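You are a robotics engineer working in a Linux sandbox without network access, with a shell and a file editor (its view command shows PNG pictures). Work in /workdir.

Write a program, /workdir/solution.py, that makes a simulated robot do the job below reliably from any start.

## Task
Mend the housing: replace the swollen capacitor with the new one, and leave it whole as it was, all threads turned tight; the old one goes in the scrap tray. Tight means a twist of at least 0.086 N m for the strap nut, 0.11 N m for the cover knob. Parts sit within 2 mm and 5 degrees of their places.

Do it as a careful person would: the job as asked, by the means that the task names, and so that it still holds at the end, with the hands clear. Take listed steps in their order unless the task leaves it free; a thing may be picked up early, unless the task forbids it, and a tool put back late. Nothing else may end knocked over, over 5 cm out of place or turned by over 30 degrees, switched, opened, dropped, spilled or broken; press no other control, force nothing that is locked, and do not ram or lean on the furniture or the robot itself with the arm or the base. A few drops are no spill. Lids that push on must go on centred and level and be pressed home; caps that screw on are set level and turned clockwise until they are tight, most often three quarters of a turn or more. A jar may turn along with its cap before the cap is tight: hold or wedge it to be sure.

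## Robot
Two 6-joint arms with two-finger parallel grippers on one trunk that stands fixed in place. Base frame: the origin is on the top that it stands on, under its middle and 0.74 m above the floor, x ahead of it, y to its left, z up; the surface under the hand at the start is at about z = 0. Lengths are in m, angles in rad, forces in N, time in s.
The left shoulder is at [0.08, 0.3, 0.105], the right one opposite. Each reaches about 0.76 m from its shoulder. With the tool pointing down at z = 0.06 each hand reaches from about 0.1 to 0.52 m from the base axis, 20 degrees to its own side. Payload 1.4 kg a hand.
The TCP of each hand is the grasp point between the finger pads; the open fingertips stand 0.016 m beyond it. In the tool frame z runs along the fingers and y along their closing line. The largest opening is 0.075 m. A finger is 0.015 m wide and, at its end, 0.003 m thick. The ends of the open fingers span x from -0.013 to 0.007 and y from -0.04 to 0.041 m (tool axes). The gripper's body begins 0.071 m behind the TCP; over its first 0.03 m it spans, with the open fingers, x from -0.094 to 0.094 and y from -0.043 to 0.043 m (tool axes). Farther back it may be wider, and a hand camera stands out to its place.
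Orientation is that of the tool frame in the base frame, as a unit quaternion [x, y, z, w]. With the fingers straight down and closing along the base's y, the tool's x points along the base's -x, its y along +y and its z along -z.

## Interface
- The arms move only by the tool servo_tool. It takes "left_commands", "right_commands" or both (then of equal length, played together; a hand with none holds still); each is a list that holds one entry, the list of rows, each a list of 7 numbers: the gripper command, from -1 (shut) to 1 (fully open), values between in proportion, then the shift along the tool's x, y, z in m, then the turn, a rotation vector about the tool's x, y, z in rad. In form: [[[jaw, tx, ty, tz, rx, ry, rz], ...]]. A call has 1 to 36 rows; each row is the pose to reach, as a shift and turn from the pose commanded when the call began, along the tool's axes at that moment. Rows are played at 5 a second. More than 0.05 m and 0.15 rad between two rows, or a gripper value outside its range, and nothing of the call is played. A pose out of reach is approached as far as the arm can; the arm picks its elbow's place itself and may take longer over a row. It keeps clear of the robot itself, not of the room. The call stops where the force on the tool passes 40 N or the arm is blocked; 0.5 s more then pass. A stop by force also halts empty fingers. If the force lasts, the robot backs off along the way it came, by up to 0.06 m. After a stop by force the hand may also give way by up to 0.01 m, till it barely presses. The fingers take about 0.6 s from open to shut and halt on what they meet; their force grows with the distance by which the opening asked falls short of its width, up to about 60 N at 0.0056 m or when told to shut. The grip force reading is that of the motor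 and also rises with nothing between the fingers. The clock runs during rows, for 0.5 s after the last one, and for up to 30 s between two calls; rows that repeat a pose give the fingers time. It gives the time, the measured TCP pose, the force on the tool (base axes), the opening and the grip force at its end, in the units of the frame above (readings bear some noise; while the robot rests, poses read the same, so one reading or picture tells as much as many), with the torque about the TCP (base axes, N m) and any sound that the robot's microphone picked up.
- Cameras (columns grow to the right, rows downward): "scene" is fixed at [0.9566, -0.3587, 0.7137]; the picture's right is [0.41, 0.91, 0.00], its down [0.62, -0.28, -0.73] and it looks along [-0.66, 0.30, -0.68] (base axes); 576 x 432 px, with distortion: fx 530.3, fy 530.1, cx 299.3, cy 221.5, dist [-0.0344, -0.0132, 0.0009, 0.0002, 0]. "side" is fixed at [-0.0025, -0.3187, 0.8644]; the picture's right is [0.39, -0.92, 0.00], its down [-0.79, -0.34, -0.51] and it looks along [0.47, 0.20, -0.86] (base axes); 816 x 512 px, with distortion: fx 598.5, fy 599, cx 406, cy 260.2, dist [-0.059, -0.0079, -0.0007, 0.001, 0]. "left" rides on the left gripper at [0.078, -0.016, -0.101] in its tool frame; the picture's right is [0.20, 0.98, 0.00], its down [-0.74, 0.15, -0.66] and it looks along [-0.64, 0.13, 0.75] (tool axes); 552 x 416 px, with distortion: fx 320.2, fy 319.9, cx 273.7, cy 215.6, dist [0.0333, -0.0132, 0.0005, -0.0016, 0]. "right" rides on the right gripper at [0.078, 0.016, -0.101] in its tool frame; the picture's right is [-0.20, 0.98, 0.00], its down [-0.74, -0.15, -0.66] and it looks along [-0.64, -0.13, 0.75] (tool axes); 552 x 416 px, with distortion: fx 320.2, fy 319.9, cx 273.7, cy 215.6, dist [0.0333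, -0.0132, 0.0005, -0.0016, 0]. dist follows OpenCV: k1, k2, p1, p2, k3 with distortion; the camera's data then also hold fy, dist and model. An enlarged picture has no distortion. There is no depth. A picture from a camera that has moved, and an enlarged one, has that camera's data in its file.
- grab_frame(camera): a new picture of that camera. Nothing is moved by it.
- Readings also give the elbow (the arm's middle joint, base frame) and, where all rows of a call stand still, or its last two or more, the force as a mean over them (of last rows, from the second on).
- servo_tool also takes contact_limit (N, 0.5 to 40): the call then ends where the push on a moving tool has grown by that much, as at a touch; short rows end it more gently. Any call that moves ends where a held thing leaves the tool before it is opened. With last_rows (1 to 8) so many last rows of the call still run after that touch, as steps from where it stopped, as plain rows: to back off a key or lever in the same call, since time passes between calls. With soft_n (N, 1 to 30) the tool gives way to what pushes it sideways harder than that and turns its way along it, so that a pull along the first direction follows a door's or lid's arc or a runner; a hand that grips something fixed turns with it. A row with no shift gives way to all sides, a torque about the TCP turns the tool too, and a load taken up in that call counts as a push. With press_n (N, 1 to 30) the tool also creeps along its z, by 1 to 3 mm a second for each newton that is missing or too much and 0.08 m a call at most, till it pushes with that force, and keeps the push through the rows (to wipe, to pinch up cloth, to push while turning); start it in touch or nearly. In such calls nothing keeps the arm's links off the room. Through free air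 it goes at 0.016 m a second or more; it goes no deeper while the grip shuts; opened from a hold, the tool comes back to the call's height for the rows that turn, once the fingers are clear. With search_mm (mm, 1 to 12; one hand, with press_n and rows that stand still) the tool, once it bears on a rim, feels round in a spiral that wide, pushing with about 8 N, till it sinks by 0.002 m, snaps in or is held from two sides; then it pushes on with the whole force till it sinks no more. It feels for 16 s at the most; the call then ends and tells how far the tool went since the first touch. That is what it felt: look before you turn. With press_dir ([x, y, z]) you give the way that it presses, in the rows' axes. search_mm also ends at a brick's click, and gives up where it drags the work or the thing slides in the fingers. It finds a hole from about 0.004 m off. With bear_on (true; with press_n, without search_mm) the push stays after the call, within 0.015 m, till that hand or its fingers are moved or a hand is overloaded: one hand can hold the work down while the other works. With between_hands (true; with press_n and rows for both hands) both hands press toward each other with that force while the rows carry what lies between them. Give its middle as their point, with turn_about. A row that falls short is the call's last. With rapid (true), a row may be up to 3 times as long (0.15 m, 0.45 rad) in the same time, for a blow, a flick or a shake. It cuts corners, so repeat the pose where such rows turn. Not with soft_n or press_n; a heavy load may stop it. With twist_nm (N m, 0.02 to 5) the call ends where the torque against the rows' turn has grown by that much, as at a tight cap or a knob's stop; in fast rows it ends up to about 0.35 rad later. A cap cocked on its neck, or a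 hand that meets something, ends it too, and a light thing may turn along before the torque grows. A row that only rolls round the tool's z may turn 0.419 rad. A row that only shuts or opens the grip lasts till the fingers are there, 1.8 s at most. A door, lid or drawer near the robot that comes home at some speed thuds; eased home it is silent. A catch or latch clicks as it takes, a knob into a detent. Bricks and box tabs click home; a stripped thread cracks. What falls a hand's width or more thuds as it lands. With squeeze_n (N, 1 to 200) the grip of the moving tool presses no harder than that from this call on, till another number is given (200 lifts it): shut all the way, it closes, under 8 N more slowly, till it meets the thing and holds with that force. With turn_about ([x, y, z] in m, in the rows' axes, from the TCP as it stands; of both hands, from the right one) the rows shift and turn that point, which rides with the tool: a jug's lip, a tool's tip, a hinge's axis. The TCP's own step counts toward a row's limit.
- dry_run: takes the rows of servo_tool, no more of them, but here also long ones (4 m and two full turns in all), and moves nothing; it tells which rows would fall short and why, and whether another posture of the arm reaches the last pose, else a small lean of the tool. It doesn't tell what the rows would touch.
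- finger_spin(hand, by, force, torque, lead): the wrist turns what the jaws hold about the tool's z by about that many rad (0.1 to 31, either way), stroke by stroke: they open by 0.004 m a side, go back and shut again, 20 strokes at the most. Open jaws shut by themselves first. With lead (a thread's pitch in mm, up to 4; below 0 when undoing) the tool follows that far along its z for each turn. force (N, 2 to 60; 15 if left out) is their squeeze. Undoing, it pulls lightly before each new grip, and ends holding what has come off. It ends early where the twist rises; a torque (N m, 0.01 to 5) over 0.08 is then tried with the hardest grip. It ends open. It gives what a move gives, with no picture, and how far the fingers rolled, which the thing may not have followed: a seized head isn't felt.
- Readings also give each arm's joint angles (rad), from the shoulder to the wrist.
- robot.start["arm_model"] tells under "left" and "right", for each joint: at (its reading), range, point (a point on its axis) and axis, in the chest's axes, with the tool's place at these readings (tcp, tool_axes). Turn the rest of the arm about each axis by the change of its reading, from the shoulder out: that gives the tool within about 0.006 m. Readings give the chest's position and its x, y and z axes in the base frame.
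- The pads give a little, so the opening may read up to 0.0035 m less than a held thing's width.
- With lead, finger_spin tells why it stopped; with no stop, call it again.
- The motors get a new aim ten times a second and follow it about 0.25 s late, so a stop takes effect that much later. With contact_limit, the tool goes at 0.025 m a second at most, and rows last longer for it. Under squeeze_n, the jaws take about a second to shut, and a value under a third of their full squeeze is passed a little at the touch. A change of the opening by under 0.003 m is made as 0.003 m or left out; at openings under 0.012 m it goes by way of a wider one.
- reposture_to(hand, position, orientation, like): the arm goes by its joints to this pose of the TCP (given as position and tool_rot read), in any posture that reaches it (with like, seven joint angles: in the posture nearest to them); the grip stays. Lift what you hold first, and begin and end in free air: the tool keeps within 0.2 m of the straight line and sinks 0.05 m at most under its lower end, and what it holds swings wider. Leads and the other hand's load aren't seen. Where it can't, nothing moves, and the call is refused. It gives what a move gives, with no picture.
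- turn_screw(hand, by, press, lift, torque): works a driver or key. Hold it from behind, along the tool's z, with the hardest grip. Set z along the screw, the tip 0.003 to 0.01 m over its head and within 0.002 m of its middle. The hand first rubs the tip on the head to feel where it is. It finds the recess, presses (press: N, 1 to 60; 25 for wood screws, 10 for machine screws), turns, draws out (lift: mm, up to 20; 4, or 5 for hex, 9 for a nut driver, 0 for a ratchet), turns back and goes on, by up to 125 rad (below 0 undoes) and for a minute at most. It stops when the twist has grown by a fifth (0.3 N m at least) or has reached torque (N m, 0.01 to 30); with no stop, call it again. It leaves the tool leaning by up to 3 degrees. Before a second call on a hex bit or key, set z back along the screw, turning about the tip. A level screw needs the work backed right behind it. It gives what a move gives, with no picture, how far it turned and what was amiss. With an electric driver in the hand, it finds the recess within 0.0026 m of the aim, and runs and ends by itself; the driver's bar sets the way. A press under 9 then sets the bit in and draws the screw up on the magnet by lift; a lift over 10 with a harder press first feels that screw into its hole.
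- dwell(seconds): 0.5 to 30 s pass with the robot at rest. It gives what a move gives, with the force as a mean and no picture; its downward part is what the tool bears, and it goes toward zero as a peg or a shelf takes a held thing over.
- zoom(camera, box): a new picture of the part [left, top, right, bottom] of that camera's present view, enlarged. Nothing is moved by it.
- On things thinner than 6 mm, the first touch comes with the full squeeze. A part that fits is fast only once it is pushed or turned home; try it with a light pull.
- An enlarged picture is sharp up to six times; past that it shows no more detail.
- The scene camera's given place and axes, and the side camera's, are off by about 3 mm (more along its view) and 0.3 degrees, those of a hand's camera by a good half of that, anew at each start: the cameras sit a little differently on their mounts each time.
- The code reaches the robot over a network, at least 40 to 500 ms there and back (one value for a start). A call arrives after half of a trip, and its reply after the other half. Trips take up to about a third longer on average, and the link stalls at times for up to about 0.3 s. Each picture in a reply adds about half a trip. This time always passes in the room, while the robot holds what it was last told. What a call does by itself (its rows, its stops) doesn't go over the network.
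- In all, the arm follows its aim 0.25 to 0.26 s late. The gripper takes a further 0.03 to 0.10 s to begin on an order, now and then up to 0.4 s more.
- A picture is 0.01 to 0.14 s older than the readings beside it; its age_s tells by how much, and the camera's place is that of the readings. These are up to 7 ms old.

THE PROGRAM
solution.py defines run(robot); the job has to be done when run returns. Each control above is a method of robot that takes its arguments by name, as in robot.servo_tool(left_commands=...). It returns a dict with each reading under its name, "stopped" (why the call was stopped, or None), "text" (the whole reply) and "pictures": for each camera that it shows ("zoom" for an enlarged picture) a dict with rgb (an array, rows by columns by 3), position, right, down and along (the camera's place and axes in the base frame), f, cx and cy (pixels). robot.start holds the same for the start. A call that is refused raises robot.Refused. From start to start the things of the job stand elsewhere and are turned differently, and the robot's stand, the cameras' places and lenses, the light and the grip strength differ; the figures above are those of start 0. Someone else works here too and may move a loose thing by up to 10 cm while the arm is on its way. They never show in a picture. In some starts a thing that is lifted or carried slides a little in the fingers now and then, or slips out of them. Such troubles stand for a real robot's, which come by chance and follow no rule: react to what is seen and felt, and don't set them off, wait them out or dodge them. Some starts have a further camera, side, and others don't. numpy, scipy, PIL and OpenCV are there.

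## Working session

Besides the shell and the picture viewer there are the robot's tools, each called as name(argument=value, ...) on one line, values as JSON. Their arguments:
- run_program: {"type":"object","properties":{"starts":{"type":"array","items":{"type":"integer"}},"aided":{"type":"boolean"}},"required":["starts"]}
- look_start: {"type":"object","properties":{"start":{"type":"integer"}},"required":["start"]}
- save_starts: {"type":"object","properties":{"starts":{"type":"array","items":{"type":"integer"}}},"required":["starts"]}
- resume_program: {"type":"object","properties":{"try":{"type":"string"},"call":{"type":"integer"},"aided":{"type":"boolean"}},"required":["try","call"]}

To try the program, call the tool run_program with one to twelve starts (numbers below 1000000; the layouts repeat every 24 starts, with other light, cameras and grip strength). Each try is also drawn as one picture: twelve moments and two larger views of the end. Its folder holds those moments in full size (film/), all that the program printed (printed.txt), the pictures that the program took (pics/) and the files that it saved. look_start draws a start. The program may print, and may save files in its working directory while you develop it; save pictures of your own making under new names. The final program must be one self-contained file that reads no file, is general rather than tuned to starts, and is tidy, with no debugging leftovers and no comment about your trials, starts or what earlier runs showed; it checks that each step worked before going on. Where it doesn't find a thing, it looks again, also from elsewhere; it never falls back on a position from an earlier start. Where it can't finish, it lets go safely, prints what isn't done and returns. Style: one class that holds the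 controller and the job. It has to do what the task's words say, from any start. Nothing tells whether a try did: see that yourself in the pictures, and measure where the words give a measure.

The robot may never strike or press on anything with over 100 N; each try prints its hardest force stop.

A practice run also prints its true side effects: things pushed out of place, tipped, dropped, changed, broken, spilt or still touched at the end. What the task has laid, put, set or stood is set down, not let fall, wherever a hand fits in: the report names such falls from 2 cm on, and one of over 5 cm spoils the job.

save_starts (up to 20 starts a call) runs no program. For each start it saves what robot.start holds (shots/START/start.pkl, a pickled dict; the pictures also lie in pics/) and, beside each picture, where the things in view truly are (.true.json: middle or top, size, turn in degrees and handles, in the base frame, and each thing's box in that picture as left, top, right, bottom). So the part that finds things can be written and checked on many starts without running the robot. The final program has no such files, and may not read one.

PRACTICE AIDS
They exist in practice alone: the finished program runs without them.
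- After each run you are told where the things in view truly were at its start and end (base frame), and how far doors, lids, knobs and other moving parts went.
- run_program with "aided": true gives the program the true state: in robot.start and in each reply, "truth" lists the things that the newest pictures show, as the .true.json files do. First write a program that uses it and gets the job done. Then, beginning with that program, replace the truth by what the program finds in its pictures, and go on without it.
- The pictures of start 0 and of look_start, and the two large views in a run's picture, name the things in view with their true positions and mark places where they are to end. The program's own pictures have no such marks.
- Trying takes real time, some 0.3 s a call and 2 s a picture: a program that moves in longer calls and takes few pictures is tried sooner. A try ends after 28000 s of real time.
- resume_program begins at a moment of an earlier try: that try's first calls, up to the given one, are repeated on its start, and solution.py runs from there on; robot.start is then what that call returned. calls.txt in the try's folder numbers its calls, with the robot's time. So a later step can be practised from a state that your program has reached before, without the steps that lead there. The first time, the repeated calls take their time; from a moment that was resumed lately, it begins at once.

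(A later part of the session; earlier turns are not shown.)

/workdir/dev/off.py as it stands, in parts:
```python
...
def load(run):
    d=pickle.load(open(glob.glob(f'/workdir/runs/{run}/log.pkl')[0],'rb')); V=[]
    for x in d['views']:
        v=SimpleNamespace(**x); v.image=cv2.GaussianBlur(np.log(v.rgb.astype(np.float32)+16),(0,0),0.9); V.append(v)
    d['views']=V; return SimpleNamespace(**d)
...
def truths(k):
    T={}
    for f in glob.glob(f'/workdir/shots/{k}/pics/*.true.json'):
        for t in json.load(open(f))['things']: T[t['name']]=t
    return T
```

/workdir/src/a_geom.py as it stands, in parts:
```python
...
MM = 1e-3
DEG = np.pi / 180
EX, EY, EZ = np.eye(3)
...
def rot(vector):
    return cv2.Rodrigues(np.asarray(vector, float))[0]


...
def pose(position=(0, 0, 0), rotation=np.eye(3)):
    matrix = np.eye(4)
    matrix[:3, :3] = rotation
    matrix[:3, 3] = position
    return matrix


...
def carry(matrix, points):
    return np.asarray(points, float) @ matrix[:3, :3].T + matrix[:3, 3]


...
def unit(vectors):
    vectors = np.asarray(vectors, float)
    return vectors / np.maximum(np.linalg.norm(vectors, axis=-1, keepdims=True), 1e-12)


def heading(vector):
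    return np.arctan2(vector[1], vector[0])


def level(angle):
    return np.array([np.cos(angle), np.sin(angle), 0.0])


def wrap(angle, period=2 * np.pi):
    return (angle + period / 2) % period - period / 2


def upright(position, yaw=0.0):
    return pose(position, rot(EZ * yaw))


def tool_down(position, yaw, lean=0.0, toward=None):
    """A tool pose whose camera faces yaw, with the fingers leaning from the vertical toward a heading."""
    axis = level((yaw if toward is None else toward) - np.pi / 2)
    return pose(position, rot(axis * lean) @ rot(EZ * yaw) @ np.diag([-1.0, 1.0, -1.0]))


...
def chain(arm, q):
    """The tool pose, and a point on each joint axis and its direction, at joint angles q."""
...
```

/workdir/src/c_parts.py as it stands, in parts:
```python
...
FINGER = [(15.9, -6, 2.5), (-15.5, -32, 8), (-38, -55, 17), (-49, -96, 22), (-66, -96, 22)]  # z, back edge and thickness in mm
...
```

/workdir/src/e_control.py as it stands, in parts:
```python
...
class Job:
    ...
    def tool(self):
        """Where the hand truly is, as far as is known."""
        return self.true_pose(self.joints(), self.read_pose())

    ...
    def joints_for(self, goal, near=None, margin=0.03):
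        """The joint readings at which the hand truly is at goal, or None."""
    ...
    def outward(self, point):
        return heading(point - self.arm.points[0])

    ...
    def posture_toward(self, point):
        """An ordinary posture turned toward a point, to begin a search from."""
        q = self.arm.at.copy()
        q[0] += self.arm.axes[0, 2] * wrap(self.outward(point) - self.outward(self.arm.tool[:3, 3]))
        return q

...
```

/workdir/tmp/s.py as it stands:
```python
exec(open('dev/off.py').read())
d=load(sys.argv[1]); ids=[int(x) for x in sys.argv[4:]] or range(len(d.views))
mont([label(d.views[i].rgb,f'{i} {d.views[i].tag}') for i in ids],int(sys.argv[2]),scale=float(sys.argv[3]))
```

View /workdir/tmp/a.png

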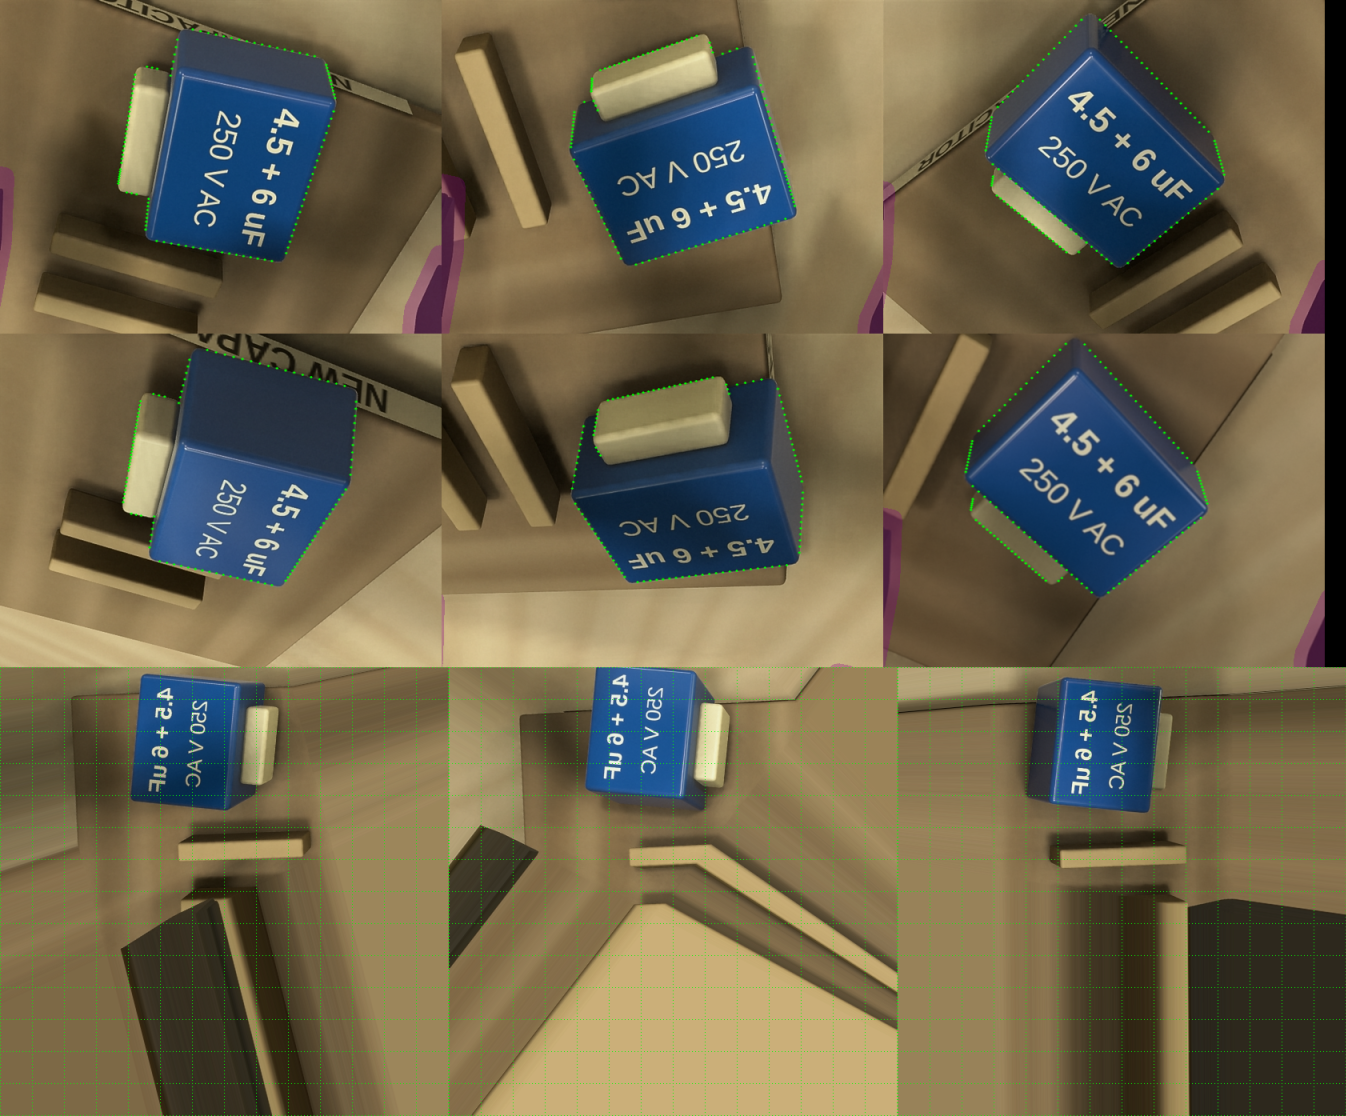

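```bash
cd /workdir
cat > src/d_world.py <<'E'

# ------------------------------------------------------------------ room to move

# A solid is a pose and a size: a radius for a ball, radius and height for a cylinder, or the three sides of a box.

def drum(x, y, radius, low, high):
    return pose(np.array([x, y, (low + high) / 2]) * MM), np.array([radius, high - low]) * MM


def brick(x, y, length, width, low, high):
    return pose(np.array([x, y, (low + high) / 2]) * MM), np.array([length, width, high - low]) * MM


def distances(points, solid):
    place, size = solid
    local = (points - place[:3, 3]) @ place[:3, :3]
    if len(size) == 1:
        return np.linalg.norm(local, axis=1) - size[0]
    if len(size) == 2:
        beyond = np.c_[np.hypot(local[:, 0], local[:, 1]) - size[0], np.abs(local[:, 2]) - size[1] / 2]
    else:
        beyond = np.abs(local) - size / 2
    return np.linalg.norm(beyond.clip(0), axis=1) + beyond.max(1).clip(max=0)


def skin(solid, spacing):
    """Points on the surface of a solid."""
    place, size = solid
    half = size / 2 if len(size) == 3 else np.r_[size[0], size[0], size[-1] / len(size)]
    grid = np.stack(np.meshgrid(*(np.linspace(-1, 1, int(2 * side / spacing) + 2) for side in half)), -1).reshape(-1, 3)
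    grid = grid[np.abs(grid).max(1) == 1]
    if len(size) < 3:
        curved = grid[:, :4 - len(size)]
        curved[:] = unit(curved) * np.abs(curved).max(1, keepdims=True)
    return carry(place, grid * half)


def hand_skin(mount):
    """Points on the hand in the tool frame, each with the way in which it moves as the fingers open."""
    depths, backs, thicknesses = np.array(FINGER[::-1]).T
    levels = np.r_[np.arange(15.9, -22, -3), np.arange(-26, -64, -6)]
    finger = np.vstack([skin(brick((7 + back) / 2, thick / 2, 7 - back, thick, z, z), (3 if z > -22 else 7) * MM)
                        for z, back, thick in zip(levels, np.interp(levels, depths, backs), np.interp(levels, depths, thicknesses))])
    finger = np.unique(finger, axis=0)
    stalk = np.linspace((0, 0, -0.1), mount[:3, 3] - 0.012 * mount[:3, 2], 8)
    body = np.vstack([skin(brick(-44, 0, 104, 86, -90, -62), 12 * MM), skin(drum(-44, 0, 32, -150, -90), 20 * MM),
                      skin((mount @ pose((0, 0, -0.012)), np.full(3, 0.026)), 10 * MM), stalk + 0.008 * EZ])
    return np.vstack([np.c_[finger, np.ones(len(finger))], np.c_[finger * (1, -1, 1), -np.ones(len(finger))], np.c_[body, np.zeros(len(body))]])


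LINK = 0.045  # radius of the arm's links


def link_points(points):
    """Points along the arm, from above the shoulder to the wrist."""
    return np.vstack([np.linspace(points[1], points[2], 7)[3:], np.linspace(points[2], points[3], 7)[1:], points[4:]])


def clearance(points, solids, horizon=0.05):
    """The least distance from these points to the solids, as far as it is under the horizon."""
    middle = (points.min(0) + points.max(0)) / 2
    spread = np.linalg.norm(points - middle, axis=1).max()
    near = [solid for solid in solids if np.linalg.norm(solid[0][:3, 3] - middle) < spread + horizon + np.linalg.norm(solid[1])]
    return min([horizon] + [distances(points, solid).min() for solid in near])
E
cat > tmp/g2.py <<'E'
exec(open('dev/off.py').read()); exec(open('src/e_control.py').read())
class R: pass
def job(k):
    r=R(); r.start=pickle.load(open(f'shots/{k}/start.pkl','rb')); return Job(r)
if __name__=='__main__':
  j=job(0); a=j.arms['right']; print(np.round(chain(a,a.at)[1],4),np.round(a.tool[:3,3],4))
  for k in (6,21,7,19,17,23,2,16,18,0):
    j=job(k); j.arm=j.arms['right']; T=truths(k); c=T['new capacitor']; B=T['spares board']; Bp=upright(np.r_[B['centre'][:2],0],B['yaw']*DEG)
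    S=[(Bp@p,s) for p,s in (brick(0,0,120,120,0,11),brick(0,8,38,5,11,20),brick(0,-8,38,5,11,20))]+[brick(0,0,3000,3000,-50,0)]
    C=pose(c['centre'],rot(EZ*c['yaw']*DEG)@rot(EX*c['tilt']*DEG)); HS=hand_skin(j.arm.mount); res=[]
    for ax,name in((0,'width'),(2,'length')):
      for sg in(1,-1):
        y=C[:3,ax]*sg; yaw=heading(y)-np.pi/2
        if abs(wrap(yaw-j.outward(C[:3,3])))>1.3: continue
        for mis in (0,10,20):
          best=None
          m=-np.sign(wrap(yaw-j.outward(C[:3,3])))*mis*DEG
          for back in (0,.005,.01):
           for up in (0,.004):
            for L in np.arange(20,66,2)*DEG:
                p=C[:3,3]-back*level(yaw)+up*EZ; G=tool_down(p,yaw+m,L)@pose((0,0,-.009))
                q=j.joints_for(G,j.posture_toward(p))
                if q is None: continue
                pts=HS[:,:3]+HS[:,3:]*EY*.027; cl=clearance(carry(G,pts),S); cam=carry(G,pts[HS[:,3]==0])[:,2].min()
                if best is None: best=[]
                best.append((int(back*1000),int(up*1000),round(L/DEG),round(cl*1000,1),round(cam*1000),round(q[2],2))); break
          print(k,name,'off',round(wrap(yaw-j.outward(C[:3,3]))/DEG),'mis',mis,best and [b for b in best if b[1]==0 or 1][::1][:6:2]+best[-1:])
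E
python3 tmp/g2.py | sed 's/np.float64//g'
```

```text
[[ 0.06 -0.3   0.06]
 [ 0.08 -0.3   0.1 ]
 [ 0.2  -0.3   0.34]
 [ 0.45 -0.3   0.36]
 [ 0.48 -0.3   0.29]
 [ 0.44 -0.3   0.25]] [ 0.4  -0.3   0.12]
6 width off 38 mis 0 None
6 width off 38 mis 10 [(5, 0, 64, (-18.6), -19, (0.4)), (10, 0, 64, (-18.6), -19, (0.52)), (10, 4, 64, (-14.6), -15, (0.5))]
6 width off 38 mis 20 [(0, 0, 62, (-13.2), -13, (0.53)), (5, 0, 60, (-7.7), -8, (0.44)), (10, 0, 58, (-2.2), -2, (0.24)), (10, 4, 60, (-3.7), -4, (0.53))]
6 length off -52 mis 0 None
6 length off -52 mis 10 None
6 length off -52 mis 20 None
21 width off -12 mis 0 [(0, 0, 46, (0.2), 16, (0.42)), (5, 0, 46, (0.2), 16, (0.56)), (10, 0, 44, (0.2), 21, (0.47)), (10, 4, 44, (4.2), 25, (0.44))]
21 width off -12 mis 10 [(0, 0, 46, (0.2), 16, (0.52)), (5, 0, 44, (0.2), 21, (0.41)), (10, 0, 44, (0.2), 21, (0.55)), (10, 4, 44, (4.2), 25, (0.53))]
21 width off -12 mis 20 [(0, 0, 46, (0.2), 16, (0.47)), (5, 0, 44, (0.2), 21, (0.32)), (10, 0, 44, (0.2), 21, (0.52)), (10, 4, 44, (4.2), 25, (0.49))]
7 width off -49 mis 0 [(0, 0, 64, (-24.8), -27, (0.33)), (5, 0, 64, (-24.8), -27, (0.44)), (10, 0, 64, (-24.8), -27, (0.51)), (10, 4, 64, (-22.8), -23, (0.49))]
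7 width off -49 mis 10 [(0, 0, 56, (-5.3), -5, (0.48)), (5, 0, 54, (-5.3), 1, (0.31)), (10, 0, 54, (-5.3), 1, (0.44)), (10, 4, 54, (-1.7), 5, (0.41))]
7 width off -49 mis 20 [(0, 0, 50, (-5.2), 12, (0.42)), (5, 0, 50, (-5.2), 12, (0.51)), (10, 0, 48, (-5.2), 17, (0.32)), (10, 4, 50, (-1.8), 16, (0.55))]
7 length off 41 mis 0 [(0, 0, 58, (-10.4), -10, (0.51)), (5, 0, 56, (-4.8), -5, (0.41)), (10, 0, 56, (-4.8), -5, (0.51)), (10, 4, 56, (-0.8), -1, (0.49))]
7 length off 41 mis 10 [(0, 0, 52, (4.4), 6, (0.53)), (5, 0, 50, (1.9), 12, (0.41)), (10, 0, 50, (-0.2), 12, (0.52)), (10, 4, 50, (2.1), 16, (0.49))]
7 length off 41 mis 20 [(0, 0, 48, (2.2), 17, (0.49)), (5, 0, 46, (-0.3), 22, (0.28)), (10, 0, 46, (-3.1), 22, (0.46)), (10, 4, 46, (-1.0), 26, (0.43))]
19 length off 2 mis 0 [(0, 0, 46, (-5.0), 20, (0.5)), (5, 0, 44, (-5.0), 24, (0.38)), (10, 0, 44, (-5.0), 24, (0.54)), (10, 4, 44, (-2.8), 28, (0.52))]
19 length off 2 mis 10 [(0, 0, 46, (-5.0), 20, (0.46)), (5, 0, 44, (-5.0), 24, (0.29)), (10, 0, 44, (-5.0), 24, (0.51)), (10, 4, 44, (-2.8), 28, (0.48))]
19 length off 2 mis 20 [(0, 0, 48, (-4.9), 15, (0.51)), (5, 0, 46, (-5.0), 20, (0.42)), (10, 0, 46, (-5.0), 20, (0.56)), (10, 4, 46, (-2.8), 24, (0.54))]
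17 length off -15 mis 0 [(0, 0, 44, (-5.3), 24, (0.52)), (5, 0, 42, (-5.4), 28, (0.41)), (10, 0, 42, (-5.4), 28, (0.55)), (10, 4, 42, (-3.8), 32, (0.53))]
17 length off -15 mis 10 [(0, 0, 42, (-5.4), 28, (0.39)), (5, 0, 42, (-5.4), 28, (0.54)), (10, 0, 40, (-5.5), 33, (0.43)), (10, 4, 40, (-3.8), 37, (0.39))]
17 length off -15 mis 20 [(0, 0, 42, (-5.4), 28, (0.4)), (5, 0, 42, (-5.4), 28, (0.55)), (10, 0, 40, (-5.5), 33, (0.44)), (10, 4, 40, (-3.8), 37, (0.4))]
23 width off -58 mis 0 None
23 width off -58 mis 10 None
23 width off -58 mis 20 [(0, 0, 58, (-3.8), -4, (0.39)), (5, 0, 58, (-3.8), -4, (0.46)), (10, 0, 58, (-3.8), -4, (0.51)), (10, 4, 58, (0.2), 0, (0.49))]
23 length off 32 mis 0 [(0, 0, 54, (0.7), 7, (0.41)), (5, 0, 54, (1.6), 7, (0.53)), (10, 0, 52, (0.6), 13, (0.44)), (10, 4, 52, (1.7), 17, (0.4))]
23 length off 32 mis 10 [(0, 0, 50, (0.2), 19, (0.39)), (5, 0, 50, (1.8), 19, (0.52)), (10, 0, 48, (2.2), 23, (0.4)), (10, 4, 48, (3.5), 27, (0.35))]
23 length off 32 mis 20 [(0, 0, 48, (-0.8), 23, (0.4)), (5, 0, 48, (0.7), 23, (0.53)), (10, 0, 46, (2.2), 28, (0.41)), (10, 4, 46, (3.3), 32, (0.36))]
2 width off 69 mis 0 None
2 width off 69 mis 10 [(0, 0, 62, (-19.8), -20, (0.38)), (5, 0, 62, (-19.8), -20, (0.38)), (10, 0, 62, (-19.8), -20, (0.37)), (10, 4, 62, (-15.8), -16, (0.32))]
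2 width off 69 mis 20 [(0, 0, 50, (0.2), 14, (0.47)), (5, 0, 50, (3.0), 14, (0.49)), (10, 0, 50, (6.8), 14, (0.5)), (10, 4, 50, (9.3), 18, (0.48))]
2 length off -21 mis 0 [(0, 0, 38, (-3.7), 42, (0.54)), (5, 0, 36, (-3.7), 47, (0.42)), (10, 0, 36, (-3.7), 47, (0.55)), (10, 4, 36, (0.3), 51, (0.52))]
2 length off -21 mis 10 [(0, 0, 36, (-3.7), 47, (0.46)), (5, 0, 36, (-3.7), 47, (0.58)), (10, 0, 34, (-3.6), 51, (0.47)), (10, 4, 34, (0.4), 55, (0.43))]
2 length off -21 mis 20 [(0, 0, 36, (-3.7), 47, (0.53)), (5, 0, 34, (-3.6), 51, (0.38)), (10, 0, 34, (-3.6), 51, (0.53)), (10, 4, 34, (0.4), 55, (0.5))]
16 width off -70 mis 0 None
16 width off -70 mis 10 None
16 width off -70 mis 20 [(0, 0, 60, (-11.5), -12, (0.33)), (5, 0, 60, (-11.5), -12, (0.35)), (10, 0, 60, (-11.5), -12, (0.37)), (10, 4, 60, (-7.5), -8, (0.31))]
16 length off 20 mis 0 [(0, 0, 44, (-1.2), 31, (0.47)), (5, 0, 42, (-0.9), 36, (0.29)), (10, 0, 42, (-0.5), 36, (0.5)), (10, 4, 42, (-0.3), 40, (0.46))]
16 length off 20 mis 10 [(0, 0, 42, (-1.5), 36, (0.41)), (5, 0, 42, (-1.1), 36, (0.55)), (10, 0, 40, (-0.4), 40, (0.43)), (10, 4, 40, (-0.3), 44, (0.38))]
16 length off 20 mis 20 [(0, 0, 42, (-2.4), 36, (0.48)), (5, 0, 40, (-1.6), 40, (0.28)), (10, 0, 40, (-0.2), 40, (0.5)), (10, 4, 40, (-0.2), 44, (0.47))]
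18 length off -13 mis 0 [(0, 0, 42, (0.2), 36, (0.49)), (5, 0, 40, (0.2), 41, (0.33)), (10, 0, 40, (0.2), 41, (0.52)), (10, 4, 40, (4.2), 45, (0.49))]
18 length off -13 mis 10 [(0, 0, 42, (0.2), 36, (0.57)), (5, 0, 40, (0.2), 41, (0.47)), (10, 0, 40, (0.2), 41, (0.59)), (10, 4, 40, (4.2), 45, (0.57))]
18 length off -13 mis 20 [(0, 0, 42, (0.2), 36, (0.55)), (5, 0, 40, (0.2), 41, (0.45)), (10, 0, 40, (0.2), 41, (0.58)), (10, 4, 40, (4.2), 45, (0.55))]
0 width off 29 mis 0 [(0, 0, 38, (0.3), 46, (0.38)), (5, 0, 38, (0.3), 46, (0.52)), (10, 0, 36, (0.3), 50, (0.39)), (10, 4, 36, (4.3), 54, (0.32))]
0 width off 29 mis 10 [(0, 0, 36, (0.3), 50, (0.41)), (5, 0, 36, (0.3), 50, (0.54)), (10, 0, 34, (0.4), 55, (0.4)), (10, 4, 34, (4.4), 59, (0.33))]
0 width off 29 mis 20 [(0, 0, 36, (0.3), 50, (0.56)), (5, 0, 34, (0.4), 55, (0.42)), (10, 0, 34, (0.4), 55, (0.55)), (10, 4, 34, (4.4), 59, (0.52))]
0 length off -61 mis 0 [(0, 0, 64, (-21.4), -21, (0.32)), (5, 4, 64, (-17.4), -17, (0.3)), (10, 4, 64, (-17.4), -17, (0.34)), (10, 4, 64, (-17.4), -17, (0.34))]
0 length off -61 mis 10 [(0, 0, 50, (0.2), 17, (0.38)), (5, 0, 50, (0.2), 17, (0.43)), (10, 0, 50, (0.2), 17, (0.48)), (10, 4, 50, (4.2), 21, (0.44))]
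0 length off -61 mis 20 [(0, 0, 44, (0.2), 32, (0.52)), (5, 0, 42, (0.2), 37, (0.34)), (10, 0, 42, (0.2), 37, (0.42)), (10, 4, 42, (4.2), 41, (0.37))]
```

save_starts(starts=[24,25,26,27,28,29,30,31,32,33,34,35,36,37,38,39,40,41,42,43])

```text
shots/24: start.pkl, pics/000_scene.true.json, pics/000_right.true.json, pics/000_left.true.json, pics/000_side.true.json
shots/25: start.pkl, pics/000_scene.true.json, pics/000_right.true.json, pics/000_left.true.json, pics/000_side.true.json
shots/26: start.pkl, pics/000_scene.true.json, pics/000_right.true.json, pics/000_left.true.json, pics/000_side.true.json
shots/27: start.pkl, pics/000_scene.true.json, pics/000_right.true.json, pics/000_left.true.json, pics/000_side.true.json
shots/28: start.pkl, pics/000_scene.true.json, pics/000_right.true.json, pics/000_left.true.json, pics/000_side.true.json
shots/29: start.pkl, pics/000_scene.true.json, pics/000_right.true.json, pics/000_left.true.json, pics/000_side.true.json
shots/30: start.pkl, pics/000_scene.true.json, pics/000_right.true.json, pics/000_left.true.json, pics/000_side.true.json
shots/31: start.pkl, pics/000_scene.true.json, pics/000_right.true.json, pics/000_left.true.json, pics/000_side.true.json
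shots/32: start.pkl, pics/000_scene.true.json, pics/000_right.true.json, pics/000_left.true.json, pics/000_side.true.json
shots/33: start.pkl, pics/000_scene.true.json, pics/000_right.true.json, pics/000_left.true.json, pics/000_side.true.json
shots/34: start.pkl, pics/000_scene.true.json, pics/000_right.true.json, pics/000_left.true.json, pics/000_side.true.json
shots/35: start.pkl, pics/000_scene.true.json, pics/000_right.true.json, pics/000_left.true.json, pics/000_side.true.json
shots/36: start.pkl, pics/000_scene.true.json, pics/000_right.true.json, pics/000_left.true.json, pics/000_side.true.json
shots/37: start.pkl, pics/000_scene.true.json, pics/000_right.true.json, pics/000_left.true.json, pics/000_side.true.json
shots/38: start.pkl, pics/000_scene.true.json, pics/000_right.true.json, pics/000_left.true.json, pics/000_side.true.json
shots/39: start.pkl, pics/000_scene.true.json, pics/000_right.true.json, pics/000_left.true.json, pics/000_side.true.json
shots/40: start.pkl, pics/000_scene.true.json, pics/000_right.true.json, pics/000_left.true.json, pics/000_side.true.json
shots/41: start.pkl, pics/000_scene.true.json, pics/000_right.true.json, pics/000_left.true.json, pics/000_side.true.json
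shots/42: start.pkl, pics/000_scene.true.json, pics/000_right.true.json, pics/000_left.true.json, pics/000_side.true.json
shots/43: start.pkl, pics/000_scene.true.json, pics/000_right.true.json, pics/000_left.true.json, pics/000_side.true.json
```

save_starts(starts=[44,45,46,47,48,49,50,51,52,53,54,55,56,57,58,59,60,61,62,63])

```text
shots/44: start.pkl, pics/000_scene.true.json, pics/000_right.true.json, pics/000_left.true.json, pics/000_side.true.json
shots/45: start.pkl, pics/000_scene.true.json, pics/000_right.true.json, pics/000_left.true.json, pics/000_side.true.json
shots/46: start.pkl, pics/000_scene.true.json, pics/000_right.true.json, pics/000_left.true.json, pics/000_side.true.json
shots/47: start.pkl, pics/000_scene.true.json, pics/000_right.true.json, pics/000_left.true.json, pics/000_side.true.json
shots/48: start.pkl, pics/000_scene.true.json, pics/000_right.true.json, pics/000_left.true.json, pics/000_side.true.json
shots/49: start.pkl, pics/000_scene.true.json, pics/000_right.true.json, pics/000_left.true.json, pics/000_side.true.json
shots/50: start.pkl, pics/000_scene.true.json, pics/000_right.true.json, pics/000_left.true.json, pics/000_side.true.json
shots/51: start.pkl, pics/000_scene.true.json, pics/000_right.true.json, pics/000_left.true.json, pics/000_side.true.json
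shots/52: start.pkl, pics/000_scene.true.json, pics/000_right.true.json, pics/000_left.true.json, pics/000_side.true.json
shots/53: start.pkl, pics/000_scene.true.json, pics/000_right.true.json, pics/000_left.true.json, pics/000_side.true.json
shots/54: start.pkl, pics/000_scene.true.json, pics/000_right.true.json, pics/000_left.true.json, pics/000_side.true.json
shots/55: start.pkl, pics/000_scene.true.json, pics/000_right.true.json, pics/000_left.true.json, pics/000_side.true.json
shots/56: start.pkl, pics/000_scene.true.json, pics/000_right.true.json, pics/000_left.true.json, pics/000_side.true.json
shots/57: start.pkl, pics/000_scene.true.json, pics/000_right.true.json, pics/000_left.true.json, pics/000_side.true.json
shots/58: start.pkl, pics/000_scene.true.json, pics/000_right.true.json, pics/000_left.true.json, pics/000_side.true.json
shots/59: start.pkl, pics/000_scene.true.json, pics/000_right.true.json, pics/000_left.true.json, pics/000_side.true.json
shots/60: start.pkl, pics/000_scene.true.json, pics/000_right.true.json, pics/000_left.true.json, pics/000_side.true.json
shots/61: start.pkl, pics/000_scene.true.json, pics/000_right.true.json, pics/000_left.true.json, pics/000_side.true.json
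shots/62: start.pkl, pics/000_scene.true.json, pics/000_right.true.json, pics/000_left.true.json, pics/000_side.true.json
shots/63: start.pkl, pics/000_scene.true.json, pics/000_right.true.json, pics/000_left.true.json, pics/000_side.true.json
```

```bash
cd /workdir
python3 - <<'E'
exec(open('dev/off.py').read())
d=load('015_start16'); print([(i,v.tag) for i,v in enumerate(d.views)])
E
python3 tmp/s.py 015_start16 4 .8 5 6 7 8 10 11 12 13
```

```text
[(0, ''), (1, 'calib'), (2, 'calib'), (3, 'calib'), (4, 'calib'), (5, 'knob'), (6, 'knob'), (7, 'knob'), (8, 'knob'), (9, 'cover'), (10, 'cover'), (11, 'cover'), (12, 'cover'), (13, 'cover'), (14, 'in'), (15, 'in'), (16, 'in'), (17, 'in'), (18, 'in'), (19, 'in'), (20, 'in'), (21, 'in'), (22, 'in')]
```

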